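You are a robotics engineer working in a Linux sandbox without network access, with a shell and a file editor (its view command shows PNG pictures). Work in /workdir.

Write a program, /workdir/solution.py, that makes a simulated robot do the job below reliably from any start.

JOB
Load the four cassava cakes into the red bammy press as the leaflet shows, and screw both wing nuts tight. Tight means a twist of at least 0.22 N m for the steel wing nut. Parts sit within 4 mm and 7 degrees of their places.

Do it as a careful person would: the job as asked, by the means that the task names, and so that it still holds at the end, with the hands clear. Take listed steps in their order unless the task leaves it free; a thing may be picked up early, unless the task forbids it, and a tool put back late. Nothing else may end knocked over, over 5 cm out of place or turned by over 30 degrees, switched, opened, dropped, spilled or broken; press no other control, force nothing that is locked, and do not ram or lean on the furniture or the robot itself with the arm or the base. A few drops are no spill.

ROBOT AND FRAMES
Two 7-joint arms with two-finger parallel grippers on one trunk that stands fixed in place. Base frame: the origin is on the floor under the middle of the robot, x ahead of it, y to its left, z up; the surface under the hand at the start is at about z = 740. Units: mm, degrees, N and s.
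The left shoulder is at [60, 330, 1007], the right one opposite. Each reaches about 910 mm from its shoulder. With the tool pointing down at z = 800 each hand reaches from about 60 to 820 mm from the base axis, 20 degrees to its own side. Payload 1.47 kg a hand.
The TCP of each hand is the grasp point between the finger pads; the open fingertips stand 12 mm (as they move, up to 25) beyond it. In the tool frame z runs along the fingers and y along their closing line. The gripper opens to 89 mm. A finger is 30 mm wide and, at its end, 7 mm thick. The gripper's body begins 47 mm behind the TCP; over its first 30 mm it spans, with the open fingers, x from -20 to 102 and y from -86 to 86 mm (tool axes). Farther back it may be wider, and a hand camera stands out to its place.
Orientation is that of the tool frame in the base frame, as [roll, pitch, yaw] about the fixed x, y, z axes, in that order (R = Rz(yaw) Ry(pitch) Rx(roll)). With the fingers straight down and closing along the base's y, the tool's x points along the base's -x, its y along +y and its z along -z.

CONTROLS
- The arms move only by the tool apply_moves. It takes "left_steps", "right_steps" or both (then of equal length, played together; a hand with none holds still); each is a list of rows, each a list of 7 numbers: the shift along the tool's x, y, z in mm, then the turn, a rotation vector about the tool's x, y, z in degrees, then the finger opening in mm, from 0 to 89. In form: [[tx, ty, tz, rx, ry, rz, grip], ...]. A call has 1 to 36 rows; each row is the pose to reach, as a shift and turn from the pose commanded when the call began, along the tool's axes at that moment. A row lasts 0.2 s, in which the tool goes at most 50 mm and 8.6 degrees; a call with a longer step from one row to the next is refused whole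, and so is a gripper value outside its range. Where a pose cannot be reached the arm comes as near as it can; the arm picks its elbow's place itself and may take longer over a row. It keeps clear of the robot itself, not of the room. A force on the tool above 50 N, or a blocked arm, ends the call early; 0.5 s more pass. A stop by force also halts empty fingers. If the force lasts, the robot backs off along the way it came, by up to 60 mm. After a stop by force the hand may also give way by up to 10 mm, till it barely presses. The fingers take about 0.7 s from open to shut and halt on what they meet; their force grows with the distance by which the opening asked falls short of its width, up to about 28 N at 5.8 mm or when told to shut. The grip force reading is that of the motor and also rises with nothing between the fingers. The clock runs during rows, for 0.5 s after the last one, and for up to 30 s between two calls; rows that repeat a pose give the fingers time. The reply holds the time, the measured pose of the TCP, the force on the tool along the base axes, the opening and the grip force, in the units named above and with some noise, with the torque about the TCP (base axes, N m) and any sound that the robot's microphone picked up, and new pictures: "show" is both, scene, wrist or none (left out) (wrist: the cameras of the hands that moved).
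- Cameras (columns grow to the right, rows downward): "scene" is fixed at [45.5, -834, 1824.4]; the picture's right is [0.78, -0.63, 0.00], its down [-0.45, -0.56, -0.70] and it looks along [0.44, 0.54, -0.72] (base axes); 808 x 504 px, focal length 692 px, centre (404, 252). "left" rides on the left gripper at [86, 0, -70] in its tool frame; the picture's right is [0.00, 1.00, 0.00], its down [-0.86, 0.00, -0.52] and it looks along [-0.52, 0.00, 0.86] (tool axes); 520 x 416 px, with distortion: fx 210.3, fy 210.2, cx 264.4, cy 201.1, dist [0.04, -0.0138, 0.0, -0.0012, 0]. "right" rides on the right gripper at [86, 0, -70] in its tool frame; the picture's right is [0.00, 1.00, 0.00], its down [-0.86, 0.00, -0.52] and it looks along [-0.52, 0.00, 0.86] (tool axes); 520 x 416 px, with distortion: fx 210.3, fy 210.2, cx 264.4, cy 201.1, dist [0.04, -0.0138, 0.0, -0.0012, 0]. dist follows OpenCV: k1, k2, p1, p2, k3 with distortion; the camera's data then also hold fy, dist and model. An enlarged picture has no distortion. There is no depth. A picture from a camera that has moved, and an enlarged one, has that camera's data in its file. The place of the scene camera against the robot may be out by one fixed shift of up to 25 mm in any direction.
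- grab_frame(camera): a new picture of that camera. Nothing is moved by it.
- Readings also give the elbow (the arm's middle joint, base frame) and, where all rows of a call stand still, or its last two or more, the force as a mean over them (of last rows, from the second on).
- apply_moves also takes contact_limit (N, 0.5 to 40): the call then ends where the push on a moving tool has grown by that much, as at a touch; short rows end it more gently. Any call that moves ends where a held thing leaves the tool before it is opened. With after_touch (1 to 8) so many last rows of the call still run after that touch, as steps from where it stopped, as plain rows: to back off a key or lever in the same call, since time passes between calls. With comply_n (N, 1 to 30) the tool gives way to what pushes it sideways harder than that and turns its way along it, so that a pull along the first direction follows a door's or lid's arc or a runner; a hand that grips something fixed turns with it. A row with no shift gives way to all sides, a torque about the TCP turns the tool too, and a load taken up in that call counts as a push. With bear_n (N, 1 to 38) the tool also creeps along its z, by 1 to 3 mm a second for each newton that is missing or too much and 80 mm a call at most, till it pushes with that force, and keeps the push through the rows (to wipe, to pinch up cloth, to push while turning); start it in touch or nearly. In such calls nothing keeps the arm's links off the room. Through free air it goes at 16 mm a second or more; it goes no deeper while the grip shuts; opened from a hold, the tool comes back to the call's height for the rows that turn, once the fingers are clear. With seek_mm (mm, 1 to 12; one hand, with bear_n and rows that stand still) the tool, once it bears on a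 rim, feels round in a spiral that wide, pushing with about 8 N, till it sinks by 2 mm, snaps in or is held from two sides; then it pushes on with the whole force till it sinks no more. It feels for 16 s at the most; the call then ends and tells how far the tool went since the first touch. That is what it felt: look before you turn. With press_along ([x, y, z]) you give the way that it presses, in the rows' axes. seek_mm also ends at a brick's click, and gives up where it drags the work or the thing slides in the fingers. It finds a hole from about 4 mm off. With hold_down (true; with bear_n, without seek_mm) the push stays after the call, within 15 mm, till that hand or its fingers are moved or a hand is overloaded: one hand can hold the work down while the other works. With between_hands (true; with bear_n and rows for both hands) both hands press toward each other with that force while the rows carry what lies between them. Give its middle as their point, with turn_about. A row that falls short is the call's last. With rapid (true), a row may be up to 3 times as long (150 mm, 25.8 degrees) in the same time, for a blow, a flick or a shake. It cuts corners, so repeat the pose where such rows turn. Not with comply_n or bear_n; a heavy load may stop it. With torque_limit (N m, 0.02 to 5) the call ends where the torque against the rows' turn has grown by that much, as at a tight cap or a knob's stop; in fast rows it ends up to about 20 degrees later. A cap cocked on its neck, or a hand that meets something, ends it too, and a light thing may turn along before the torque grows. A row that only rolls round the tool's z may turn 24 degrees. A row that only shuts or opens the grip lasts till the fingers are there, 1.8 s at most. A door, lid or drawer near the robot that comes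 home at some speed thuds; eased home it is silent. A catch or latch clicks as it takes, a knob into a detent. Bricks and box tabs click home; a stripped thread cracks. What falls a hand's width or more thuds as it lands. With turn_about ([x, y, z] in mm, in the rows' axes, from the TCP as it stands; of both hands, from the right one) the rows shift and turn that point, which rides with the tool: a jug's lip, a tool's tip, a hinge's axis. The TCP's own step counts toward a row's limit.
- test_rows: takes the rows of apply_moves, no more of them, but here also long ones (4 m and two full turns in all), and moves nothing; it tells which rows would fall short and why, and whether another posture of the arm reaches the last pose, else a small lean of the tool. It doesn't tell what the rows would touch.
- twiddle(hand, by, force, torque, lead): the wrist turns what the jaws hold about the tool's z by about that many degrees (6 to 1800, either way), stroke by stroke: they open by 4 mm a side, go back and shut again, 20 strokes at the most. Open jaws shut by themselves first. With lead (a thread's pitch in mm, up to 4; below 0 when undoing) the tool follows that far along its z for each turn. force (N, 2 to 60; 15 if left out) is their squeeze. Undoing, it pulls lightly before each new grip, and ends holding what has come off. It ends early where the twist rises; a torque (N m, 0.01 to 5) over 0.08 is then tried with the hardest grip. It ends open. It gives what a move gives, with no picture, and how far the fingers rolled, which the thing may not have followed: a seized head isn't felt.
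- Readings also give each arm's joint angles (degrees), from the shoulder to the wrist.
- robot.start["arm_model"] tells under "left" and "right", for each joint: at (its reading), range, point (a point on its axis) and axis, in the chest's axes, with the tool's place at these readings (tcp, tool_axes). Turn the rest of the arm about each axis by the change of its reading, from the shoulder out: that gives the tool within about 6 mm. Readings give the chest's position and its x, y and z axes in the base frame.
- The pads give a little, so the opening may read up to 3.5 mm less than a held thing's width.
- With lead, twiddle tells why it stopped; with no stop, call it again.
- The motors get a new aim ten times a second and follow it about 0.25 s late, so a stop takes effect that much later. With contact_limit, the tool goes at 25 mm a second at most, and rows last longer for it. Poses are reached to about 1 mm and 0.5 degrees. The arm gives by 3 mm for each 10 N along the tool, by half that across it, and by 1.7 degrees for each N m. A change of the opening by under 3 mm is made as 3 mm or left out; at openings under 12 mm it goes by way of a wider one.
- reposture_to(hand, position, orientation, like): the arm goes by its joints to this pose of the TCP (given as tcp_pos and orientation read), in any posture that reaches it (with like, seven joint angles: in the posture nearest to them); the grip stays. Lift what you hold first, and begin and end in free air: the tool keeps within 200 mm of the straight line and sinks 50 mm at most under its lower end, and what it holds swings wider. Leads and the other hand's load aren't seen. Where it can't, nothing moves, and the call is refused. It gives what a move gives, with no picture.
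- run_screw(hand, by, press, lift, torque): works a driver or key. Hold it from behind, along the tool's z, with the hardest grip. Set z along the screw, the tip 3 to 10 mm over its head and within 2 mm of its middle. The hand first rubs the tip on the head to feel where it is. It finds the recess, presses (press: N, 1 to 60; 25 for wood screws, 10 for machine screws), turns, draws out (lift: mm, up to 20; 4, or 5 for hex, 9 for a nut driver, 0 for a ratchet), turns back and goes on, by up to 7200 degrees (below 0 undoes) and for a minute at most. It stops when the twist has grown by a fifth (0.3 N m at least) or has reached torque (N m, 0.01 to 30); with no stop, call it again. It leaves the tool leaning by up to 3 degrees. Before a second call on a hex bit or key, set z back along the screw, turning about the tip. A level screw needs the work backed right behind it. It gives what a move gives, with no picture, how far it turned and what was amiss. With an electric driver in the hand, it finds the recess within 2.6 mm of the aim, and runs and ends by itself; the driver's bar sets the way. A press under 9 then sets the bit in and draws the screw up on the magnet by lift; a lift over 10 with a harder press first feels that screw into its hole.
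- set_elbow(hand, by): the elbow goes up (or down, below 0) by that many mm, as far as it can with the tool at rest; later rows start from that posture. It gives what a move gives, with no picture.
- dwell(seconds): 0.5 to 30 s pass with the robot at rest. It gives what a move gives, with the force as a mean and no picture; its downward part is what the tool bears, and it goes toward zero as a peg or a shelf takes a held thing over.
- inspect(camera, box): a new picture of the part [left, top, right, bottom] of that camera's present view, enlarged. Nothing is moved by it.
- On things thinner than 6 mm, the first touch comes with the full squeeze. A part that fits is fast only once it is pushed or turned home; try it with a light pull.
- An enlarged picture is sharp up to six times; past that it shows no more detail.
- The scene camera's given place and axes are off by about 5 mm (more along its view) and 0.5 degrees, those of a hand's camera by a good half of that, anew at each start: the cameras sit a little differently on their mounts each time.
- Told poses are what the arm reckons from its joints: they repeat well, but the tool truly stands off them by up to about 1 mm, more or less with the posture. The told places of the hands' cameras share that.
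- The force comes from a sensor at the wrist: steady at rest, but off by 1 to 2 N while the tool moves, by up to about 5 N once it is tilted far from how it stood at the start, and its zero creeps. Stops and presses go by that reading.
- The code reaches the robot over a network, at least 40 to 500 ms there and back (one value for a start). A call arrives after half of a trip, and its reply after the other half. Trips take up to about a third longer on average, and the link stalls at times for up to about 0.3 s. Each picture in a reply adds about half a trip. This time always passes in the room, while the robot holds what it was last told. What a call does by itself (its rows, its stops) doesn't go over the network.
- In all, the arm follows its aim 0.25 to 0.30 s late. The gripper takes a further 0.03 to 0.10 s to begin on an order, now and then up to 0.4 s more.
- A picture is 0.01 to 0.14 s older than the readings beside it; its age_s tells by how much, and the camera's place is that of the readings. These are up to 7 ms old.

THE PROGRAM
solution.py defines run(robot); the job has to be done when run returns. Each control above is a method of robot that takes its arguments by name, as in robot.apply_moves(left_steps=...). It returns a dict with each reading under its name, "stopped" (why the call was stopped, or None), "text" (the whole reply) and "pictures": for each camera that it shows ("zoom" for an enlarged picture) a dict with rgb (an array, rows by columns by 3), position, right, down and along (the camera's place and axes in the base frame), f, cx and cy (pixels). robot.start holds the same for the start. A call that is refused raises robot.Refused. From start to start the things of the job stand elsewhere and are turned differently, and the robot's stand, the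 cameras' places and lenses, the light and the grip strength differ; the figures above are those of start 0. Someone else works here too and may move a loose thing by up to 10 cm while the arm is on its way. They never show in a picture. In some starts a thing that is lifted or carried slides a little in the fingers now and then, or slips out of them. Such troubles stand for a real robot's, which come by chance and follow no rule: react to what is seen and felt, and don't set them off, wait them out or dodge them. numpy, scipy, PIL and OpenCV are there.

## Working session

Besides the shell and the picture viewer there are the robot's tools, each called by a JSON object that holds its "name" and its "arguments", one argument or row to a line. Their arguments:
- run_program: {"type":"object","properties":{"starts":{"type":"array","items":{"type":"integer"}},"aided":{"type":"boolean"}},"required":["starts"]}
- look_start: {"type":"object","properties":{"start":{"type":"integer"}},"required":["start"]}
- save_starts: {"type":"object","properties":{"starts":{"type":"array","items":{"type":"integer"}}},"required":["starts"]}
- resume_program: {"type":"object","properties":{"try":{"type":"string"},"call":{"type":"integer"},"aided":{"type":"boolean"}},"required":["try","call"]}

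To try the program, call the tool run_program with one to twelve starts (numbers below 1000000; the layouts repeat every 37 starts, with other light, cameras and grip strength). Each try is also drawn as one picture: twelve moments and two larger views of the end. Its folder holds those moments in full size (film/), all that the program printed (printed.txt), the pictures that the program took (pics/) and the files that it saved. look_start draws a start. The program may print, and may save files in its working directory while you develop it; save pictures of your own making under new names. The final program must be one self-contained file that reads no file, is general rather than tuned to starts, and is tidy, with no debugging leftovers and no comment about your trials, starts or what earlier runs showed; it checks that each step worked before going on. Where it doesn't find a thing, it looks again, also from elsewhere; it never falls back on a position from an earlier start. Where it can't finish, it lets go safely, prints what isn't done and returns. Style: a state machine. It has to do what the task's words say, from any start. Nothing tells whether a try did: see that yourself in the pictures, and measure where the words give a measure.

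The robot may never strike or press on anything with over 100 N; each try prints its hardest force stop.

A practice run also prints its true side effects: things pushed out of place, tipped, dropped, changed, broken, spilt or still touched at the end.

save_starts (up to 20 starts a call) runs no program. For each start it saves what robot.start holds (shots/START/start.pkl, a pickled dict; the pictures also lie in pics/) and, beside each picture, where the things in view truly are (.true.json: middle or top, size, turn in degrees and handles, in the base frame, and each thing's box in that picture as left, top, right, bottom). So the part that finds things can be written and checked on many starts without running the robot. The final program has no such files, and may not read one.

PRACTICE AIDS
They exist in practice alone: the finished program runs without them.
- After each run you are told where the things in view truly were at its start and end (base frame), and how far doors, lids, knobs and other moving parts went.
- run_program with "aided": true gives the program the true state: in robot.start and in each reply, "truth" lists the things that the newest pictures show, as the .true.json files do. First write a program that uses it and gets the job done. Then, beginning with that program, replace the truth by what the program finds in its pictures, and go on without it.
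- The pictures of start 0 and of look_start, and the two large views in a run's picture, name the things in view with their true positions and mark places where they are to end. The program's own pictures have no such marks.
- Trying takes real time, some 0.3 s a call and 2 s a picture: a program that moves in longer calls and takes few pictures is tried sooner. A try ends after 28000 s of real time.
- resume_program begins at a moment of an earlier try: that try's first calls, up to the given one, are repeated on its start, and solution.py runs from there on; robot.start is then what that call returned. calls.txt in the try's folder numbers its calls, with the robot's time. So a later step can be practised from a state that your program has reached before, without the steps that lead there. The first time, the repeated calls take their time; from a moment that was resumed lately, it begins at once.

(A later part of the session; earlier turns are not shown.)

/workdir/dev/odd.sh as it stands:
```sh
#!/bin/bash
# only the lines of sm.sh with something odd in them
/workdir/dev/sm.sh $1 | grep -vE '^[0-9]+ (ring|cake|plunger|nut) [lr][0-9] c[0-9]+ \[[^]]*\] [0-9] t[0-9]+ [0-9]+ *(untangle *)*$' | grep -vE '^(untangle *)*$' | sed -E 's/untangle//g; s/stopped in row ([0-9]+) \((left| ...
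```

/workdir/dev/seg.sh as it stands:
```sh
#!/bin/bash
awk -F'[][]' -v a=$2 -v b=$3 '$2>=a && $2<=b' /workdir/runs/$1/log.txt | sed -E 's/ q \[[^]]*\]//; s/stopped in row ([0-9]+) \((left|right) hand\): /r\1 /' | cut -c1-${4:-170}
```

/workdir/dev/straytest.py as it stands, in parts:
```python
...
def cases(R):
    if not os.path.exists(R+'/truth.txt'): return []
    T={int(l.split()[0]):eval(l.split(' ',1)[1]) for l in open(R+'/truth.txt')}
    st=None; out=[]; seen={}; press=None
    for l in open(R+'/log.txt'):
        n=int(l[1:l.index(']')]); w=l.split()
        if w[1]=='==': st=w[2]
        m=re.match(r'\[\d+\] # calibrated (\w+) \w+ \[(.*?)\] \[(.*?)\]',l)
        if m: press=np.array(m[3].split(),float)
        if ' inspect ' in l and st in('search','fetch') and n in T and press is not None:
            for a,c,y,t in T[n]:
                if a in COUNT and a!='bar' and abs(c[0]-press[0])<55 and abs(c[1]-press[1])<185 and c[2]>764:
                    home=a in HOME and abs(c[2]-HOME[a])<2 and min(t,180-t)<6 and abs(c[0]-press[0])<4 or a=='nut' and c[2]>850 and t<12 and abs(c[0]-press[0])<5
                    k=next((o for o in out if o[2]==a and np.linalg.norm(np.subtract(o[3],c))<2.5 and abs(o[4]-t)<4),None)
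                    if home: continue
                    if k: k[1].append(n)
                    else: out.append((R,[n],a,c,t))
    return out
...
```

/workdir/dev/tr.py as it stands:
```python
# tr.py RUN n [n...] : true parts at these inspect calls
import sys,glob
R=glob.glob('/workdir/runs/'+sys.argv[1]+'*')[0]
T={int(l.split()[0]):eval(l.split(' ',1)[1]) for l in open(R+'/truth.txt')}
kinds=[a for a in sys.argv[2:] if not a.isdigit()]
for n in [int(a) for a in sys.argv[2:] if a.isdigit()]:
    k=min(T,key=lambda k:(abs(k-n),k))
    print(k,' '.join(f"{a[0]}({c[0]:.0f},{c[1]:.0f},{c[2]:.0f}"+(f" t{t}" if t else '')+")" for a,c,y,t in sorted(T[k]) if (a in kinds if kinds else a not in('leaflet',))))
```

{"name": "run_program", "arguments": {
  "starts": [6000,6001,6002,6003,6004,6005,6006,6007,6008,6009,6010,6011],
  "aided": true
}}

```text
start 6000: the program ran to its end; ended at 1163 s after 520 calls; force stops 0; side effects: none; picture: runs/056_start6000/film.png
truly, at the start (base frame, mm): press ring middle [373.0, 29.0, 758.0], turned 83.0 degrees; cassava cake middle [620.0, -506.0, 755.0], turned -99.0 degrees; wooden plunger middle [821.0, 106.0, 760.0], turned 81.0 degrees; press ring middle [608.0, 23.0, 758.0], turned -157.0 degrees; cassava cake middle [607.0, -585.0, 755.0], turned -99.0 degrees; wooden plunger middle [664.0, -310.0, 760.0], turned -77.0 degrees; press ring middle [594.0, 246.0, 758.0], turned -137.0 degrees; cassava cake middle [699.0, -519.0, 755.0], turned -99.0 degrees; wooden plunger middle [714.0, -135.0, 760.0], turned -65.0 degrees; press ring middle [685.0, 68.0, 758.0], turned 16.0 degrees; cassava cake middle [686.0, -598.0, 755.0], turned -99.0 degrees; wooden plunger middle [677.0, -55.0, 760.0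], turned -94.0 degrees; press bar middle [467.0, -306.0, 749.0], turned 111.0 degrees; steel wing nut middle [486.0, -147.0, 749.0], turned -169.0 degrees; steel wing nut middle [717.0, -405.0, 751.0], turned -93.0 degrees
truly, at the end (base frame, mm): press ring middle [592.0, -244.0, 778.0], turned 43.0 degrees; cassava cake middle [594.0, -113.0, 771.0], turned -48.0 degrees; wooden plunger middle [592.0, -244.0, 802.0], turned 51.0 degrees; press ring middle [593.0, -310.0, 778.0], turned 173.0 degrees; wooden plunger middle [595.0, -113.0, 802.0], turned -58.0 degrees; press ring middle [594.0, -113.0, 778.0], turned -167.0 degrees; cassava cake middle [592.0, -312.0, 771.0], turned -79.0 degrees; wooden plunger middle [593.0, -310.0, 802.0], turned -74.0 degrees; press ring middle [594.0, -180.0, 778.0], turned -4.0 degrees; cassava cake middle [593.0, -245.0, 771.0], turned -74.0 degrees; wooden plunger middle [595.0, -180.0, 802.0], turned -126.0 degrees; press bar middle [593.0, -212.0, 831.0], turned 90.0 degrees; steel wing nut middle [593.0, -59.0, 851.0], turned 67.0 degrees; steel wing nut middle [593.0, -365.0, 851.0], turned 30.0 degrees; leaflet middle [892.0, -212.0, 873.0], turned -90.0 degrees
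forced drop cake [ 572. -212.  837.] call 158
Step 'set_in' did not work out: the cake has left the fingers
forced drop plunger [ 586. -179.  827.] call 241
Step 'set_in' did not work out: the plunger has left the fingers
The press is loaded and both nuts are tight.
real 1354 1093 calls 520

start 6001: the program ran to its end; ended at 1094 s after 541 calls; force stops 0; side effects: none; picture: runs/056_start6001/film.png
truly, at the start (base frame, mm): press ring middle [644.0, 114.0, 758.0], turned -171.0 degrees; cassava cake middle [472.0, -537.0, 755.0], turned -77.0 degrees; wooden plunger middle [669.0, -101.0, 760.0], turned -88.0 degrees; press ring middle [733.0, 9.0, 758.0], turned 136.0 degrees; cassava cake middle [490.0, -615.0, 755.0], turned -77.0 degrees; wooden plunger middle [727.0, -157.0, 760.0], turned -93.0 degrees; press ring middle [577.0, 54.0, 758.0], turned 103.0 degrees; cassava cake middle [550.0, -520.0, 755.0], turned -77.0 degrees; wooden plunger middle [685.0, -231.0, 760.0], turned -64.0 degrees; press ring middle [506.0, -15.0, 758.0], turned 161.0 degrees; cassava cake middle [568.0, -598.0, 755.0], turned -77.0 degrees; wooden plunger middle [709.0, -366.0, 760.0], turned -88.0 degrees; press bar middle [385.0, -256.0, 749.0], turned 95.0 degrees; steel wing nut middle [510.0, 136.0, 749.0], turned 161.0 degrees; steel wing nut middle [704.0, -451.0, 751.0], turned -69.0 degrees
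truly, at the end (base frame, mm): press ring middle [593.0, -113.0, 778.0], turned 168.0 degrees; wooden plunger middle [595.0, -244.0, 802.0], turned -99.0 degrees; press ring middle [594.0, -179.0, 778.0], turned 136.0 degrees; wooden plunger middle [593.0, -114.0, 802.0], turned -83.0 degrees; press ring middle [594.0, -244.0, 778.0], turned 14.0 degrees; wooden plunger middle [595.0, -312.0, 802.0], turned -74.0 degrees; press ring middle [594.0, -311.0, 778.0], turned 130.0 degrees; wooden plunger middle [595.0, -178.0, 802.0], turned -68.0 degrees; press bar middle [593.0, -213.0, 831.0], turned 90.0 degrees; steel wing nut middle [593.0, -365.0, 851.0], turned -132.0 degrees; steel wing nut middle [593.0, -59.0, 851.0], turned -134.0 degrees; leaflet middle [892.0, -212.0, 873.0], turned -90.0 degrees
Step 'fetch' did not work out: the fingers missed the ring
forced drop ring [ 615. -250.  800.] call 84
Step 'set_in' did not work out: the ring has left the fingers
forced drop cake [ 577. -160.  828.] call 202
Step 'set_in' did not work out: the cake has left the fingers
The press is loaded and both nuts are tight.
real 1259 1089 calls 541

start 6002: the program ran to its end; ended at 740 s after 365 calls; force stops 0; side effects: none; picture: runs/056_start6002/film.png
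truly, at the start (base frame, mm): press ring middle [582.0, -54.0, 758.0], turned 59.0 degrees; cassava cake middle [648.0, -390.0, 755.0], turned -104.0 degrees; wooden plunger middle [813.0, 178.0, 760.0], turned -4.0 degrees; press ring middle [562.0, 115.0, 758.0], turned -162.0 degrees; cassava cake middle [629.0, -468.0, 755.0], turned -104.0 degrees; wooden plunger middle [800.0, -70.0, 760.0], turned -86.0 degrees; press ring middle [582.0, 266.0, 758.0], turned -15.0 degrees; cassava cake middle [726.0, -410.0, 755.0], turned -104.0 degrees; wooden plunger middle [464.0, -270.0, 760.0], turned -17.0 degrees; press ring middle [676.0, 127.0, 758.0], turned -124.0 degrees; cassava cake middle [707.0, -487.0, 755.0], turned -104.0 degrees; wooden plunger middle [734.0, -255.0, 760.0], turned -78.0 degrees; press bar middle [486.0, -99.0, 749.0], turned -53.0 degrees; steel wing nut middle [778.0, 58.0, 749.0], turned -128.0 degrees; steel wing nut middle [785.0, -329.0, 751.0], turned -89.0 degrees
truly, at the end (base frame, mm): press ring middle [663.0, -240.0, 778.0], turned 16.0 degrees; cassava cake middle [664.0, -108.0, 771.0], turned -86.0 degrees; wooden plunger middle [663.0, -108.0, 802.0], turned -24.0 degrees; press ring middle [664.0, -174.0, 778.0], turned 166.0 degrees; cassava cake middle [664.0, -172.0, 771.0], turned -140.0 degrees; wooden plunger middle [664.0, -174.0, 802.0], turned -65.0 degrees; press ring middle [663.0, -108.0, 778.0], turned -26.0 degrees; cassava cake middle [666.0, -43.0, 771.0], turned -64.0 degrees; wooden plunger middle [729.0, -160.0, 757.0], turned 27.0 degrees; press ring middle [664.0, -43.0, 778.0], turned -143.0 degrees; cassava cake middle [665.0, -241.0, 771.0], turned -76.0 degrees; wooden plunger middle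 [665.0, -42.0, 802.0], turned -58.0 degrees; press bar middle [486.0, -99.0, 749.0], turned -53.0 degrees; steel wing nut middle [778.0, 58.0, 749.0], turned -128.0 degrees; steel wing nut middle [785.0, -329.0, 751.0], turned -89.0 degrees; blue enamel tray middle [678.0, -439.0, 746.0], turned -104.0 degrees
forced drop cake [ 650. -206.  836.] call 107
Step 'set_in' did not work out: the cake has left the fingers
forced drop plunger [ 677. -151.  845.] call 219
Step 'set_in' did not work out: the plunger has left the fingers
Not done: plunger 1 is not in its place; bar 1 is not in its place; nut 1 is not in its place; nut 2 is not in its place; nut 1 is not down and tight; nut 2 is not down and tight.
real 897 623 calls 365

start 6003: the program ran to its end; ended at 1482 s after 638 calls; force stops 0; side effects: none; picture: runs/056_start6003/film.png
truly, at the start (base frame, mm): press ring middle [556.0, 304.0, 758.0], turned 85.0 degrees; cassava cake middle [576.0, -426.0, 755.0], turned -66.0 degrees; wooden plunger middle [508.0, 120.0, 760.0], turned -107.0 degrees; press ring middle [608.0, 234.0, 758.0], turned 50.0 degrees; cassava cake middle [609.0, -499.0, 755.0], turned -66.0 degrees; wooden plunger middle [726.0, -59.0, 760.0], turned -106.0 degrees; press ring middle [668.0, 297.0, 758.0], turned 38.0 degrees; cassava cake middle [649.0, -394.0, 755.0], turned -66.0 degrees; wooden plunger middle [520.0, -228.0, 760.0], turned 120.0 degrees; press ring middle [704.0, 78.0, 758.0], turned -157.0 degrees; cassava cake middle [682.0, -467.0, 755.0], turned -66.0 degrees; wooden plunger middle [704.0, -230.0, 760.0], turned -95.0 degrees; press bar middle [441.0, -100.0, 749.0], turned 74.0 degrees; steel wing nut middle [683.0, 210.0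, 749.0], turned -55.0 degrees; steel wing nut middle [749.0, -318.0, 749.0], turned 107.0 degrees
truly, at the end (base frame, mm): press ring middle [630.0, -7.0, 778.0], turned 54.0 degrees; cassava cake middle [631.0, -206.0, 771.0], turned -45.0 degrees; wooden plunger middle [629.0, -71.0, 802.0], turned -167.0 degrees; press ring middle [630.0, -140.0, 778.0], turned 61.0 degrees; wooden plunger middle [630.0, -7.0, 802.0], turned -96.0 degrees; press ring middle [630.0, -205.0, 778.0], turned 0.0 degrees; cassava cake middle [629.0, -8.0, 771.0], turned -43.0 degrees; wooden plunger middle [631.0, -206.0, 802.0], turned 120.0 degrees; press ring middle [629.0, -72.0, 778.0], turned -91.0 degrees; wooden plunger middle [629.0, -139.0, 802.0], turned -85.0 degrees; press bar middle [629.0, -107.0, 831.0], turned 90.0 degrees; steel wing nut middle [628.0, 47.0, 852.0], turned -30.0 degrees; steel wing nut middle [628.0, -259.0, 851.0], turned -146.0 degrees; leaflet middle [929.0, -90.0, 873.0], turned -91.0 degrees
forced drop ring [ 640. -153.  800.] call 72
Step 'set_in' did not work out: the ring has left the fingers
Step 'fetch' did not work out: the fingers missed the ring
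forced drop cake [ 647. -235.  837.] call 164
Step 'set_in' did not work out: the cake has left the fingers
The press is loaded and both nuts are tight.
real 1592 1338 calls 638

start 6004: the program ran to its end; ended at 1196 s after 523 calls; force stops 0; side effects: none; picture: runs/056_start6004/film.png
truly, at the start (base frame, mm): press ring middle [574.0, -19.0, 758.0], turned 105.0 degrees; cassava cake middle [551.0, -499.0, 755.0], turned -90.0 degrees; wooden plunger middle [735.0, -90.0, 760.0], turned -85.0 degrees; press ring middle [540.0, 117.0, 758.0], turned 165.0 degrees; cassava cake middle [551.0, -579.0, 755.0], turned -90.0 degrees; wooden plunger middle [781.0, -161.0, 760.0], turned -115.0 degrees; press ring middle [749.0, 190.0, 758.0], turned -51.0 degrees; cassava cake middle [631.0, -500.0, 755.0], turned -90.0 degrees; wooden plunger middle [754.0, -237.0, 760.0], turned -81.0 degrees; press ring middle [791.0, 18.0, 758.0], turned -78.0 degrees; cassava cake middle [631.0, -580.0, 755.0], turned -90.0 degrees; wooden plunger middle [769.0, -324.0, 760.0], turned -90.0 degrees; press bar middle [484.0, -138.0, 749.0], turned -57.0 degrees; steel wing nut middle [628.0, 148.0, 749.0], turned 72.0 degrees; steel wing nut middle [778.0, -399.0, 751.0], turned -123.0 degrees
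truly, at the end (base frame, mm): press ring middle [663.0, -245.0, 778.0], turned 85.0 degrees; wooden plunger middle [665.0, -111.0, 802.0], turned -75.0 degrees; press ring middle [662.0, -311.0, 778.0], turned 123.0 degrees; wooden plunger middle [665.0, -179.0, 802.0], turned -119.0 degrees; press ring middle [664.0, -179.0, 778.0], turned -70.0 degrees; wooden plunger middle [664.0, -245.0, 802.0], turned -81.0 degrees; press ring middle [664.0, -112.0, 778.0], turned -37.0 degrees; wooden plunger middle [662.0, -311.0, 802.0], turned -90.0 degrees; press bar middle [664.0, -212.0, 831.0], turned -90.0 degrees; steel wing nut middle [664.0, -59.0, 852.0], turned 167.0 degrees; steel wing nut middle [664.0, -365.0, 851.0], turned -132.0 degrees; leaflet middle [962.0, -212.0, 873.0], turned -90.0 degrees
forced drop ring [ 652. -131.  803.] call 72
Step 'set_in' did not work out: the ring has left the fingers
forced drop plunger [ 645. -181.  828.] call 240
Step 'set_in' did not work out: the plunger has left the fingers
The press is loaded and both nuts are tight.
real 1361 1075 calls 523

start 6005: the program ran to its end; ended at 610 s after 244 calls; force stops 0; side effects: bam ring on the floor; picture: runs/056_start6005/film.png
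truly, at the start (base frame, mm): press ring middle [431.0, 262.0, 758.0], turned 8.0 degrees; cassava cake middle [558.0, -381.0, 755.0], turned -114.0 degrees; wooden plunger middle [799.0, 136.0, 760.0], turned 165.0 degrees; press ring middle [591.0, 166.0, 758.0], turned 109.0 degrees; cassava cake middle [526.0, -454.0, 755.0], turned -114.0 degrees; wooden plunger middle [685.0, -72.0, 760.0], turned -90.0 degrees; press ring middle [372.0, 52.0, 758.0], turned -40.0 degrees; cassava cake middle [632.0, -413.0, 755.0], turned -114.0 degrees; wooden plunger middle [681.0, -204.0, 760.0], turned -52.0 degrees; press ring middle [707.0, 74.0, 758.0], turned -95.0 degrees; cassava cake middle [599.0, -486.0, 755.0], turned -114.0 degrees; wooden plunger middle [663.0, -262.0, 760.0], turned -70.0 degrees; press bar middle [388.0, -177.0, 749.0], turned -59.0 degrees; steel wing nut middle [514.0, -105.0, 749.0], turned -6.0 degrees; steel wing nut middle [740.0, -351.0, 751.0], turned -80.0 degrees
truly, at the end (base frame, mm): press ring middle [593.0, -42.0, 778.0], turned -25.0 degrees; cassava cake middle [558.0, -381.0, 755.0], turned -114.0 degrees; wooden plunger middle [799.0, 136.0, 760.0], turned 165.0 degrees; press ring middle [5042.0, 4012.0, 26.0], turned -146.0 degrees; cassava cake middle [526.0, -454.0, 755.0], turned -114.0 degrees; wooden plunger middle [685.0, -72.0, 760.0], turned -90.0 degrees; press ring middle [593.0, -240.0, 778.0], turned -80.0 degrees; cassava cake middle [632.0, -413.0, 755.0], turned -114.0 degrees; wooden plunger middle [681.0, -204.0, 760.0], turned -52.0 degrees; press ring middle [593.0, -109.0, 778.0], turned -115.0 degrees; cassava cake middle [599.0, -486.0, 755.0], turned -114.0 degrees; wooden plunger middle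 [663.0, -262.0, 760.0], turned -70.0 degrees; press bar middle [388.0, -177.0, 749.0], turned -59.0 degrees; steel wing nut middle [514.0, -105.0, 749.0], turned -6.0 degrees; steel wing nut middle [502.0, 159.0, 751.0], turned -21.0 degrees; blue enamel tray middle [579.0, -433.0, 746.0], turned -114.0 degrees
forced drop ring [569. -28. 804.] call 42
Step 'set_in' did not work out: the ring has left the fingers
Step 'carry' did not work out: stopped in row 5 (left hand): the held thing left the tool; the commanded pose is now the measured one
Not done: ring 2 is not in its place; cake 1 is not in its place; cake 2 is not in its place; cake 3 is not in its place; cake 4 is not in its place; plunger 1 is not in its place; plunger 2 is not in its place; plunger 3 is not in its place; plunger 4 is not in its place; bar 1 is not in its place; nut 1 is not in its place; nut 2 is not in its place; nut 1 is not down and tight; nut 2 is not down and tight.
real 854 468 calls 244

start 6006: the program ran to its end; ended at 1217 s after 579 calls; force stops 0; side effects: none; picture: runs/056_start6006/film.png
truly, at the start (base frame, mm): press ring middle [463.0, 174.0, 758.0], turned 41.0 degrees; cassava cake middle [529.0, -509.0, 755.0], turned -109.0 degrees; wooden plunger middle [664.0, -49.0, 760.0], turned -81.0 degrees; press ring middle [441.0, 62.0, 758.0], turned -56.0 degrees; cassava cake middle [504.0, -585.0, 755.0], turned -109.0 degrees; wooden plunger middle [675.0, -151.0, 760.0], turned -62.0 degrees; press ring middle [666.0, 145.0, 758.0], turned -111.0 degrees; cassava cake middle [605.0, -534.0, 755.0], turned -109.0 degrees; wooden plunger middle [721.0, -240.0, 760.0], turned -70.0 degrees; press ring middle [626.0, 40.0, 758.0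], turned -43.0 degrees; cassava cake middle [579.0, -610.0, 755.0], turned -109.0 degrees; wooden plunger middle [669.0, -313.0, 760.0], turned -78.0 degrees; press bar middle [465.0, -233.0, 749.0], turned -100.0 degrees; steel wing nut middle [717.0, -4.0, 749.0], turned 65.0 degrees; steel wing nut middle [718.0, -396.0, 751.0], turned -82.0 degrees
truly, at the end (base frame, mm): press ring middle [594.0, -244.0, 778.0], turned 1.0 degrees; wooden plunger middle [594.0, -179.0, 802.0], turned -90.0 degrees; press ring middle [594.0, -113.0, 778.0], turned -35.0 degrees; wooden plunger middle [595.0, -310.0, 802.0], turned -72.0 degrees; press ring middle [593.0, -179.0, 778.0], turned -129.0 degrees; cassava cake middle [594.0, -245.0, 771.0], turned -69.0 degrees; wooden plunger middle [595.0, -243.0, 802.0], turned -69.0 degrees; press ring middle [593.0, -310.0, 778.0], turned -74.0 degrees; wooden plunger middle [595.0, -112.0, 802.0], turned -58.0 degrees; press bar middle [594.0, -212.0, 831.0], turned -90.0 degrees; steel wing nut middle [593.0, -365.0, 851.0], turned -32.0 degrees; steel wing nut middle [593.0, -59.0, 852.0], turned -41.0 degrees; leaflet middle [892.0, -212.0, 873.0], turned -90.0 degrees
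forced drop ring [ 610. -191.  815.] call 75
Step 'set_in' did not work out: the ring has left the fingers
Step 'fetch' did not work out: the fingers missed the cake
forced drop nut [ 606. -409.  891.] call 365
Step 'set_in' did not work out: the nut has left the fingers
The press is loaded and both nuts are tight.
real 1418 1133 calls 579

start 6007: the program ran to its end; ended at 1252 s after 540 calls; force stops 0; side effects: none; picture: runs/056_start6007/film.png
truly, at the start (base frame, mm): press ring middle [553.0, 128.0, 758.0], turned 90.0 degrees; cassava cake middle [695.0, -472.0, 755.0], turned -73.0 degrees; wooden plunger middle [764.0, 28.0, 760.0], turned 131.0 degrees; press ring middle [707.0, 274.0, 758.0], turned 65.0 degrees; cassava cake middle [718.0, -549.0, 755.0], turned -73.0 degrees; wooden plunger middle [748.0, 179.0, 760.0], turned 32.0 degrees; press ring middle [611.0, 208.0, 758.0], turned 18.0 degrees; cassava cake middle [771.0, -449.0, 755.0], turned -73.0 degrees; wooden plunger middle [781.0, -100.0, 760.0], turned -74.0 degrees; press ring middle [677.0, 69.0, 758.0], turned 77.0 degrees; cassava cake middle [795.0, -525.0, 755.0], turned -73.0 degrees; wooden plunger middle [743.0, -236.0, 760.0], turned -112.0 degrees; press bar middle [532.0, -153.0, 749.0], turned -89.0 degrees; steel wing nut middle [854.0, 146.0, 749.0], turned 38.0 degrees; steel wing nut middle [779.0, -326.0, 751.0], turned -90.0 degrees
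truly, at the end (base frame, mm): press ring middle [664.0, -174.0, 778.0], turned 61.0 degrees; cassava cake middle [666.0, -240.0, 771.0], turned -47.0 degrees; wooden plunger middle [663.0, -109.0, 802.0], turned 120.0 degrees; press ring middle [664.0, -42.0, 778.0], turned 35.0 degrees; wooden plunger middle [665.0, -43.0, 802.0], turned 13.0 degrees; press ring middle [664.0, -240.0, 778.0], turned -75.0 degrees; cassava cake middle [664.0, -176.0, 771.0], turned -49.0 degrees; wooden plunger middle [665.0, -175.0, 802.0], turned -78.0 degrees; press ring middle [663.0, -109.0, 778.0], turned 87.0 degrees; cassava cake middle [664.0, -108.0, 771.0], turned -41.0 degrees; wooden plunger middle [663.0, -240.0, 802.0], turned -111.0 degrees; press bar middle [664.0, -142.0, 831.0], turned -90.0 degrees; steel wing nut middle [664.0, 12.0, 851.0], turned 142.0 degrees; steel wing nut middle [664.0, -294.0, 851.0], turned 22.0 degrees; leaflet middle [961.0, -139.0, 873.0], turned -90.0 degrees
forced drop plunger [ 683. -166.  831.] call 188
Step 'set_in' did not work out: the plunger has left the fingers
Step 'fetch' did not work out: the fingers missed the nut
forced drop nut [635. -23. 888.] call 336
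Step 'set_in' did not work out: the nut has left the fingers
The press is loaded and both nuts are tight.
real 1379 1164 calls 540

start 6008: the program ran to its end; ended at 1190 s after 532 calls; force stops 0; side effects: none; picture: runs/056_start6008/film.png
truly, at the start (base frame, mm): press ring middle [713.0, 216.0, 758.0], turned -165.0 degrees; cassava cake middle [570.0, -549.0, 755.0], turned -73.0 degrees; wooden plunger middle [536.0, 49.0, 760.0], turned 29.0 degrees; press ring middle [402.0, 27.0, 758.0], turned 123.0 degrees; cassava cake middle [593.0, -625.0, 755.0], turned -73.0 degrees; wooden plunger middle [667.0, -91.0, 760.0], turned -104.0 degrees; press ring middle [554.0, 149.0, 758.0], turned -126.0 degrees; cassava cake middle [647.0, -526.0, 755.0], turned -73.0 degrees; wooden plunger middle [700.0, -243.0, 760.0], turned -60.0 degrees; press ring middle [702.0, 23.0, 758.0], turned -84.0 degrees; cassava cake middle [670.0, -602.0, 755.0], turned -73.0 degrees; wooden plunger middle [676.0, -334.0, 760.0], turned -121.0 degrees; press bar middle [439.0, -228.0, 749.0], turned 65.0 degrees; steel wing nut middle [768.0, 100.0, 749.0], turned 128.0 degrees; steel wing nut middle [495.0, -471.0, 749.0], turned -128.0 degrees
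truly, at the end (base frame, mm): press ring middle [593.0, -112.0, 778.0], turned 164.0 degrees; wooden plunger middle [594.0, -111.0, 802.0], turned 9.0 degrees; press ring middle [594.0, -245.0, 778.0], turned 84.0 degrees; wooden plunger middle [594.0, -244.0, 802.0], turned -116.0 degrees; press ring middle [592.0, -312.0, 778.0], turned -180.0 degrees; cassava cake middle [592.0, -312.0, 771.0], turned -63.0 degrees; wooden plunger middle [594.0, -180.0, 802.0], turned -50.0 degrees; press ring middle [593.0, -179.0, 778.0], turned -152.0 degrees; wooden plunger middle [592.0, -313.0, 802.0], turned -120.0 degrees; press bar middle [592.0, -211.0, 831.0], turned 90.0 degrees; steel wing nut middle [593.0, -365.0, 851.0], turned 136.0 degrees; steel wing nut middle [593.0, -59.0, 851.0], turned -149.0 degrees; leaflet middle [892.0, -212.0, 873.0], turned -90.0 degrees
forced drop cake [ 575. -113.  841.] call 156
Step 'set_in' did not work out: the cake has left the fingers
forced drop plunger [ 608. -253.  829.] call 233
Step 'set_in' did not work out: the plunger has left the fingers
The press is loaded and both nuts are tight.
real 1368 1059 calls 532

start 6009: the program ran to its end; ended at 886 s after 404 calls; force stops 0; side effects: none; picture: runs/056_start6009/film.png
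truly, at the start (base frame, mm): press ring middle [528.0, 76.0, 758.0], turned 132.0 degrees; cassava cake middle [599.0, -589.0, 755.0], turned -115.0 degrees; wooden plunger middle [530.0, -78.0, 760.0], turned 97.0 degrees; press ring middle [603.0, 32.0, 758.0], turned -97.0 degrees; cassava cake middle [564.0, -661.0, 755.0], turned -115.0 degrees; wooden plunger middle [702.0, 74.0, 760.0], turned 50.0 degrees; press ring middle [792.0, 121.0, 758.0], turned -175.0 degrees; cassava cake middle [671.0, -623.0, 755.0], turned -115.0 degrees; wooden plunger middle [724.0, -343.0, 760.0], turned -87.0 degrees; press ring middle [691.0, -87.0, 758.0], turned -115.0 degrees; cassava cake middle [637.0, -695.0, 755.0], turned -115.0 degrees; wooden plunger middle [663.0, -390.0, 760.0], turned -117.0 degrees; press bar middle [447.0, -274.0, 749.0], turned -96.0 degrees; steel wing nut middle [659.0, -163.0, 749.0], turned 64.0 degrees; steel wing nut middle [683.0, -467.0, 751.0], turned -77.0 degrees
truly, at the end (base frame, mm): press ring middle [593.0, -249.0, 778.0], turned 100.0 degrees; wooden plunger middle [592.0, -183.0, 802.0], turned 87.0 degrees; press ring middle [593.0, -182.0, 778.0], turned -116.0 degrees; wooden plunger middle [420.0, -550.0, 757.0], turned -83.0 degrees; press ring middle [593.0, -381.0, 778.0], turned -174.0 degrees; cassava cake middle [593.0, -380.0, 771.0], turned -53.0 degrees; wooden plunger middle [593.0, -248.0, 802.0], turned -77.0 degrees; press ring middle [593.0, -317.0, 778.0], turned -136.0 degrees; wooden plunger middle [593.0, -316.0, 802.0], turned -108.0 degrees; press bar middle [446.0, -274.0, 749.0], turned -96.0 degrees; steel wing nut middle [659.0, -163.0, 749.0], turned 64.0 degrees; steel wing nut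 middle [683.0, -467.0, 751.0], turned -77.0 degrees; blue enamel tray middle [618.0, -642.0, 746.0], turned -115.0 degrees
Step 'fetch' did not work out: the fingers missed the ring
forced drop cake [ 587. -355.  827.] call 139
Step 'set_in' did not work out: the cake has left the fingers
forced drop plunger [ 576. -411.  828.] call 246
Step 'set_in' did not work out: the plunger has left the fingers
Step 'fetch' did not work out: the fingers met something on their way to the plunger
Step 'fetch' did not work out: the fingers met something on their way to the plunger
Step 'fetch' did not work out: the fingers met something on their way to the plunger
Step 'fetch' did not work out: the fingers met something on their way to the plunger
Step 'fetch' did not work out: the fingers met something on their way to the plunger
Step 'fetch' did not work out: the fingers met something on their way to the plunger
Step 'fetch' did not work out: the fingers met something on their way to the plunger
Step 'fetch' did not work out: the fingers met something on their way to the plunger
Step 'fetch' did not work out: the fingers met something on their way to the plunger
Step 'fetch' did not work out: the fingers met something on their way to the plunger
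Step 'fetch' did not work out: the fingers met something on their way to the plunger
Not done: plunger 1 is not in its place; bar 1 is not in its place; nut 1 is not in its place; nut 2 is not in its place; nut 1 is not down and tight; nut 2 is not down and tight.
real 994 717 calls 404

start 6010: the program ran to its end; ended at 443 s after 206 calls; force stops 0; side effects: none; picture: runs/056_start6010/film.png
truly, at the start (base frame, mm): press ring middle [616.0, 221.0, 758.0], turned -129.0 degrees; cassava cake middle [539.0, -430.0, 755.0], turned -90.0 degrees; wooden plunger middle [716.0, 129.0, 760.0], turned -85.0 degrees; press ring middle [627.0, 102.0, 758.0], turned -137.0 degrees; cassava cake middle [539.0, -510.0, 755.0], turned -90.0 degrees; wooden plunger middle [758.0, -49.0, 760.0], turned -114.0 degrees; press ring middle [722.0, 269.0, 758.0], turned 44.0 degrees; cassava cake middle [619.0, -430.0, 755.0], turned -90.0 degrees; wooden plunger middle [741.0, -177.0, 760.0], turned -52.0 degrees; press ring middle [545.0, 167.0, 758.0], turned 44.0 degrees; cassava cake middle [619.0, -510.0, 755.0], turned -90.0 degrees; wooden plunger middle [778.0, -266.0, 760.0], turned -104.0 degrees; press bar middle [451.0, -42.0, 749.0], turned -101.0 degrees; steel wing nut middle [776.0, 64.0, 751.0], turned -115.0 degrees; steel wing nut middle [778.0, -409.0, 749.0], turned -83.0 degrees
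truly, at the end (base frame, mm): press ring middle [846.0, -132.0, 765.0], turned -10.0 degrees; cassava cake middle [539.0, -430.0, 755.0], turned -90.0 degrees; wooden plunger middle [716.0, 129.0, 760.0], turned -85.0 degrees; press ring middle [664.0, -42.0, 778.0], turned -146.0 degrees; cassava cake middle [539.0, -510.0, 755.0], turned -90.0 degrees; wooden plunger middle [515.0, 247.0, 760.0], turned -80.0 degrees; press ring middle [664.0, -109.0, 778.0], turned 4.0 degrees; cassava cake middle [619.0, -430.0, 755.0], turned -90.0 degrees; wooden plunger middle [515.0, -263.0, 760.0], turned -52.0 degrees; press ring middle [665.0, -240.0, 778.0], turned -6.0 degrees; cassava cake middle [619.0, -510.0, 755.0], turned -90.0 degrees; wooden plunger middle [778.0, -266.0, 760.0], turned -104.0 degrees; press bar middle [451.0, -42.0, 749.0], turned -101.0 degrees; steel wing nut middle [776.0, 64.0, 751.0], turned -115.0 degrees; steel wing nut middle [778.0, -409.0, 749.0], turned -83.0 degrees; blue enamel tray middle [579.0, -470.0, 746.0], turned -90.0 degrees
hook the left arm fell 13 mm and 0 degrees short
forced drop ring [682. -72. 799.] call 44
Step 'set_in' did not work out: the ring has left the fingers
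Not done: ring 2 is not in its place; cake 1 is not in its place; cake 2 is not in its place; cake 3 is not in its place; cake 4 is not in its place; plunger 1 is not in its place; plunger 2 is not in its place; plunger 3 is not in its place; plunger 4 is not in its place; bar 1 is not in its place; nut 1 is not in its place; nut 2 is not in its place; nut 1 is not down and tight; nut 2 is not down and tight.
real 525 351 calls 206

start 6011: the program ran to its end; ended at 1173 s after 519 calls; force stops 0; side effects: none; picture: runs/056_start6011/film.png
truly, at the start (base frame, mm): press ring middle [710.0, 321.0, 758.0], turned 110.0 degrees; cassava cake middle [504.0, -376.0, 755.0], turned -124.0 degrees; wooden plunger middle [569.0, 94.0, 760.0], turned -120.0 degrees; press ring middle [655.0, 186.0, 758.0], turned -64.0 degrees; cassava cake middle [459.0, -442.0, 755.0], turned -124.0 degrees; wooden plunger middle [645.0, 68.0, 760.0], turned 145.0 degrees; press ring middle [748.0, 245.0, 758.0], turned 138.0 degrees; cassava cake middle [570.0, -420.0, 755.0], turned -124.0 degrees; wooden plunger middle [664.0, -202.0, 760.0], turned -102.0 degrees; press ring middle [452.0, 48.0, 758.0], turned 125.0 degrees; cassava cake middle [525.0, -487.0, 755.0], turned -124.0 degrees; wooden plunger middle [702.0, -261.0, 760.0], turned -91.0 degrees; press bar middle [412.0, -185.0, 749.0], turned -116.0 degrees; steel wing nut middle [507.0, 264.0, 749.0], turned -31.0 degrees; steel wing nut middle [685.0, -329.0, 749.0], turned 128.0 degrees
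truly, at the end (base frame, mm): press ring middle [593.0, -174.0, 778.0], turned 75.0 degrees; wooden plunger middle [594.0, -241.0, 802.0], turned -150.0 degrees; press ring middle [594.0, -43.0, 778.0], turned -83.0 degrees; wooden plunger middle [594.0, -110.0, 802.0], turned 135.0 degrees; press ring middle [593.0, -109.0, 778.0], turned 108.0 degrees; wooden plunger middle [593.0, -174.0, 802.0], turned -102.0 degrees; press ring middle [595.0, -241.0, 778.0], turned 92.0 degrees; wooden plunger middle [594.0, -43.0, 802.0], turned -63.0 degrees; press bar middle [593.0, -142.0, 831.0], turned -90.0 degrees; steel wing nut middle [593.0, 12.0, 851.0], turned -162.0 degrees; steel wing nut middle [593.0, -294.0, 851.0], turned -104.0 degrees; leaflet middle [892.0, -141.0, 873.0], turned -90.0 degrees; blue enamel tray middle [514.0, -431.0, 746.0], turned -124.0 degrees
Step 'carry' did not work out: stopped in row 6 (right hand): the held thing left the tool; the commanded pose is now the measured one
forced drop ring [ 615. -221.  808.] call 99
Step 'set_in' did not work out: the ring has left the fingers
hook the right arm fell 12 mm and 1 degrees short
forced drop plunger [594.  -0. 841.] call 227
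Step 'carry' did not work out: the right arm fell 26 mm and 3 degrees short
The press is loaded and both nuts are tight.
real 1348 1133 calls 519
```

```bash
cd /workdir; for s in 6002 6009 6010 6005; do dev/odd.sh 056_start$s | cut -c1-300 | tail -n 14; done
```

```text
35 missing [] 
96 cake r1 c16 [630 -468 755 ] 0 t0 0 held@110:0.4,[9, 1, 11],12.2 @110 TROUBLE the cake has left the fingers; held@111:0.39,[9, 1, 11],12.2 SEARCH@113 slot@115:cake0,0.34 tgt@115:0.51,[0.4, -0.2, 0.3] slot@115:cake1,0.36 tgt@115:0.67,[2.0, -1.0, 0.2] slot@115:cake2,0.46 tgt@115:0.0,[0.0, 0.0, 0.0] 
115 missing ['cake'] slot@117:cake0,0.51 slot@117:cake1,0.39 slot@117:cake2,0.29 slot@117:cake3,0.32 
117 missing ['cake'] slot@119:cake0,0.4 tgt@119:0.41,[-0.2, 0.8, -0.2] slot@119:cake1,0.2 slot@119:cake2,0.32 slot@119:cake3,0.0 
119 missing ['cake'] 
119 cake rN c1 [656 -189 807] 1 t0 0 
212 plunger r1 c20 [464 -268 760 ] 0 t5 5 @221 TROUBLE the plunger has left the fingers; SEARCH@223 slot@225:plunger0,0.24 slot@225:plunger1,0.31 slot@225:plunger2,0.36 
225 missing [] 
239 plunger l2 c24 [815 176 760 ] 0 t20 20 pick@242:[-3, 2, 0] 
276 missing [] 
297 missing [] 
317 missing [] 
337 missing [] 
361 missing []
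296 plunger rN c96 [402 -560 756] 112 t38 58 @304 TROUBLE the fingers met something on their way to the plunger; 
306 plunger rN c101 [404 -562 755] 111 t45 47 @313 TROUBLE the fingers met something on their way to the plunger; 
315 plunger rN c135 [405 -562 756] 112 t38 58 @321 TROUBLE the fingers met something on their way to the plunger; 
323 plunger rN c142 [407 -564 755] 112 t45 47 @329 TROUBLE the fingers met something on their way to the plunger; 
331 plunger rN c204 [408 -563 755] 112 t45 47 pick@333:[-1, -3, 0] @338 TROUBLE the fingers met something on their way to the plunger; 
340 plunger rN c14 [407 -566 756] 112 t0 0 held@350:0.83,[1, -1, 0],112.0 
355 plunger rN c49 [412 -552 756] 112 t38 58 @360 TROUBLE the fingers met something on their way to the plunger; 
362 plunger rN c56 [413 -552 756] 111 t38 47 @367 TROUBLE the fingers met something on their way to the plunger; 
369 plunger rN c88 [413 -552 756] 112 t38 58 pick@372:[0, 0, 0]False SEARCH@372 tgt@374:0.0,[0.0, 0.0, 0.0] slot@374:plunger0,0.0 
374 missing [] 
374 plunger rN c14 [422 -564 757] 114 t0 0 held@381:0.87,[-4, 0, 2],111.9 
386 plunger rN c43 [411 -552 757] 112 t38 58 @390 TROUBLE the fingers met something on their way to the plunger; 
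392 plunger rN c51 [413 -550 755] 111 t45 47 @398 TROUBLE the fingers met something on their way to the plunger; 
400 plunger rN c87 [414 -551 756] 112 t38 58 
== /workdir/runs/056_start6010
36 missing [] 
36 ring l3 c18 [615 220 758 ] 0 t5 5 @46 TROUBLE the ring has left the fingers; SEARCH@48 slot@50:ring0,0.0 slot@50:ring1,0.29 slot@50:ring2,0.39 slot@50:ring3,0.34 
50 missing ['ring'] slot@52:ring0,0.23 slot@52:ring1,0.26 slot@52:ring2,0.25 slot@52:ring3,0.28 
52 missing [] 
64 ring r0 c13 [544 165 758 ] 0 t5 5 tgt@73:0.92,[-0.8, 2.3, -0.3] 
81 ring r3 c19 [625 102 758 ] 0 t5 5 tgt@88:0.87,[-0.5, 2.0, 0.0] 
93 plunger rN c9 [741 -178 760 ] 0 t0 0 
106 plunger rN c13 [761 -46 760 ] 0 t20 20 
142 missing [] 
163 missing [] 
183 missing [] 
203 missing []
68 ring l3 c14 [430 260 758 ] 0 t0 0 @75 TROUBLE LEFT r5; SEARCH@77 slot@79:ring0,0.0 slot@79:ring1,0.0 slot@79:ring3,0.0 
79 missing ['ring'] slot@81:ring0,0.0 slot@81:ring1,0.0 slot@81:ring3,0.0 
81 missing ['ring'] slot@83:ring0,0.0 slot@83:ring1,0.0 slot@83:ring3,0.0 
83 missing ['ring'] 
133 missing [] 
133 nut rN c9 [739 -351 751 ] 0 t0 0 
167 missing [] 
187 missing [] 
187 ring rN c83 [668 -214 765] 90 t20 53 pick@189:[0, 0, 0]False SEARCH@189 slot@191:ring1,0.26 
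191 missing ['ring'] slot@193:ring1,0.31 
193 missing ['ring'] slot@195:ring1,0.52 
195 missing ['ring'] 
216 missing ['ring'] 
240 missing []
```

```bash
cd /workdir && dev/sm.sh 056_start6005 | cut -c1-260 | sed -n 2,9p; python dev/tr.py 056_start6005 50 68 79 133 187 189 195 240 ring | cut -c1-250; dev/seg.sh 056_start6009 355 361 230
```

```text
untangle untangle 
35 missing [] 
35 ring l3 c13 [589 165 758 ] 0 t0 0 @44 TROUBLE the ring has left the fingers; SEARCH@46 slot@48:ring0,0.0 slot@48:ring1,0.0 slot@48:ring2,0.41 slot@48:ring3,0.39 
48 missing ['ring'] slot@50:ring0,0.34 slot@50:ring1,0.36 slot@50:ring2,0.52 slot@50:ring3,0.45 
50 missing ['ring'] slot@53:ring0,0.0 slot@53:ring1,0.24 slot@53:ring2,0.23 slot@53:ring3,0.41 
53 missing ['ring'] 
53 ring l2 c13 [706 73 758 ] 0 t5 5 
68 ring l3 c14 [430 260 758 ] 0 t0 0 @75 TROUBLE stopped in row 5 (left hand): the held thing left the tool; the commanded pose is now the measured one; SEARCH@77 slot@79:ring0,0.0 slot@79:ring1,0.0 slot@79:ring3,0.0 
50 r(372,52,758) r(432,263,758) r(707,74,758) r(3803,3187,26 t90)
68 r(372,52,758) r(432,263,758) r(593,-109,778) r(5042,4012,26 t90)
79 r(372,52,758) r(430,260,758) r(593,-109,778) r(5042,4012,26 t90)
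133 r(593,-240,778) r(593,-109,778) r(593,-42,778) r(5042,4012,26 t90)
187 r(593,-240,778) r(593,-109,778) r(593,-42,778) r(5042,4012,26 t90)
189 r(593,-240,778) r(593,-109,778) r(593,-42,778) r(5042,4012,26 t90)
195 r(593,-240,778) r(593,-109,778) r(593,-42,778) r(5042,4012,26 t90)
240 r(593,-240,778) r(593,-109,778) r(593,-42,778) r(5042,4012,26 t90)
[355] r inspect [101, 62, 421, 318]
[355] == choose real 897
[355] # move plunger right None 49 [ 412.61 -552.    756.66] 112 tilt 38 58
[355] == fetch real 897
[356] r apply 24  t784 [394.3, -552.5, 838.3] [179.6, 30.4, -141.2] F [0.6, 0.1, -0.3] op 36.0 35.9 0.0 
[357] r apply 7  t786 [392.9, -553.0, 841.4] [-179.7, 38.1, -177.8] F [0.7, -0.4, 0.0] op 36.0 35.9 0.0 
[358] r inspect [98, 24, 428, 288]
[358] # pick shift [1.3  0.11 0.  ] [-5.  0. -2.] gap 12.0
[359] r apply 3  t788 [393.7, -552.7, 813.4] [180.0, 38.1, -179.6] F [0.5, -0.3, 0.3] op 36.0 35.9 0.1 
[360] r apply 11 {'contact_limit': 6} t791 [394.2, -552.9, 779.4] [-179.8, 38.3, -179.9] F [0.5, 0.0, -0.3] op 36.0 38.1 17.9 r11 the force on the tool changed by as much as was asked; the commanded pose now lies on the row's line
[360] # TROUBLE the fingers met something on their way to the plunger
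[360] == recover real 907
[361] r apply 1  t792 [393.7, -552.3, 779.4] [-180.0, 37.8, 180.0] F [0.6, -0.1, 0.0] op 50.1 50.0 0.0 
```

```bash
cd /workdir && for d in runs/0[2-5]*; do [ -f $d/log.txt ] && grep -HE "# move (plunger|ring|cake) .*\] ([3-9][0-9]|1[0-9][0-9]) tilt" $d/log.txt; done | grep -v 6009 | sed -E 's#runs/##; s#/log.txt##; s/\.[0-9]+//g; s/ +/ /g' | cut -c1-110; python dev/tr.py 056_start6002 225 300 plunger;  python dev/tr.py 056_start6010 52 140 ring
```

```text
027_start89:[101] # move ring left None 35 [652 213 765] 82 tilt 10 58
027_start89:[109] # move ring left None 37 [591 298 765] 92 tilt 30 58
027_start89:[115] # move ring left None 23 [778 129 765 ] 90 tilt 20 20
028_start124:[282] # move cake left None 64 [768 -73 771] 81 tilt 38 32
028_start129:[269] # move cake left None 39 [556 -85 806] 66 tilt 38 23
028_start129:[315] # move cake left None 42 [560 -88 815] 66 tilt 38 22
028_start159:[99] # move ring left None 34 [745 130 766] 90 tilt 20 20
028_start159:[112] # move ring left None 34 [459 264 765] 89 tilt 30 58
028_start159:[145] # move ring left None 30 [614 164 765] 90 tilt 30 58
031_start113:[241] # move plunger left None 55 [697 169 756] 111 tilt 45 47
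031_start113:[252] # move plunger left None 44 [527 84 756 ] 112 tilt 38 58
031_start113:[258] # move plunger left None 53 [527 85 756] 111 tilt 45 47
031_start113:[261] # move plunger left None 87 [525 88 756] 112 tilt 38 58
031_start148:[90] # move ring left None 42 [730 284 765] 89 tilt 5 58
034_start204:[90] # move ring right None 38 [473 -0 765] 89 tilt 10 58
044_start2382:[91] # move ring left None 36 [645 241 765] 91 tilt 30 58
046_start4016:[223] # move plunger left None 78 [ 473 -109 757 ] 112 tilt 30 47
046_start4023:[171] # move ring right None 48 [ 610 -141 786] 72 tilt 20 43
046_start4023:[194] # move ring right None 42 [ 558 -130 797] 60 tilt 45 17
047_start5032:[242] # move plunger right None 30 [ 551 -283 756] 112 tilt 5 5
047_start5032:[256] # move plunger right None 52 [ 440 -431 756] 111 tilt 30 58
047_start5033:[177] # move cake left None 48 [ 599 -205 760] 88 tilt 30 30
047_start5033:[182] # move cake left None 31 [ 589 -205 770] 30 tilt 20 8
047_start5033:[196] # move cake left None 34 [ 590 -205 770] 31 tilt 20 12
047_start5033:[199] # move cake right None 63 [ 600 -205 759 ] 41 tilt 5 53
047_start5036:[319] # move plunger right None 59 [ 701 -383 756] 112 tilt 20 20
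047_start5036:[336] # move plunger right None 48 [ 446 -386 757] 115 tilt 30 58
047_start5039:[48] # move ring right None 58 [ 586 -110 788] 77 tilt 10 58
047_start5039:[248] # move plunger right None 34 [ 506 -248 756] 112 tilt 10 10
047_start5039:[262] # move plunger right None 45 [383 28 756 ] 111 tilt 38 58
047_start5040:[88] # move ring right None 37 [ 674 -233 790] 75 tilt 5 58
047_start5040:[310] # move plunger left None 50 [ 581 -221 784] 116 tilt 45 58
047_start5040:[315] # move plunger right None 3 [ 684 -173 825 ] 153 tilt 0 0
047_start5040:[322] # move plunger right None 15 [ 679 -174 825] 155 tilt 5 5
047_start5040:[327] # move plunger left None 36 [ 606 -230 788] 91 tilt 38 53
047_start5043:[208] # move cake left None 49 [423 307 761] 90 tilt 10 53
049_start5037:[155] # move cake right None 88 [ 662 -243 781] 90 tilt 10 58
050_start5037:[155] # move cake right None 123 [ 662 -243 781] 90 tilt 20 20
051_start5037:[212] # move cake right None 78 [ 664 -241 781. ] 90 tilt 5 58
051_start5037:[222] # move cake right None 117 [ 665 -242 780] 89 tilt 5 58
053_start5034:[196] # move cake right None 70 [628 -78 780] 91 tilt 10 58
054_start5040:[251] # move plunger right None 42 [ 662 -170 810] 35 tilt 0 37
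055_start5041:[210] # move plunger left None 66 [614 -87 805] 81 tilt 20 58
056_start6000:[168] # move cake left None 43 [ 404 -103 761] 90 tilt 30 42
056_start6000:[252] # move plunger right None 59 [ 613 -180 806] 80 tilt 20 58
056_start6001:[105] # move ring right None 91 [ 691 -280 765] 90 tilt 10 10
056_start6001:[117] # move ring right None 29 [412 28 765] 90 tilt 30 58
056_start6003:[211] # move cake right None 58 [ 675 -318 761] 82 tilt 0 58
056_start6003:[220] # move cake right None 62 [ 676 -318 759] 31 tilt 30 53
056_start6003:[343] # move plunger left None 48 [558 196 757] 112 tilt 30 58
056_start6004:[83] # move ring right None 64 [668 -95 789] 70 tilt 5 58
056_start6005:[187] # move ring right None 83 [ 668 -214 765] 90 tilt 20 53
056_start6006:[97] # move ring right None 57 [ 589 -167 789] 77 tilt 45 32
225 p(665,-42,802) p(729,-160,757 t111) p(801,-69,760) p(813,178,760)
300 p(663,-108,802) p(664,-174,802) p(665,-42,802) p(729,-160,757 t111)
52 r(545,167,758) r(627,102,758) r(722,269,758) r(846,-132,765 t90)
139 r(664,-109,778) r(664,-42,778) r(665,-240,778) r(846,-132,765 t90)
```

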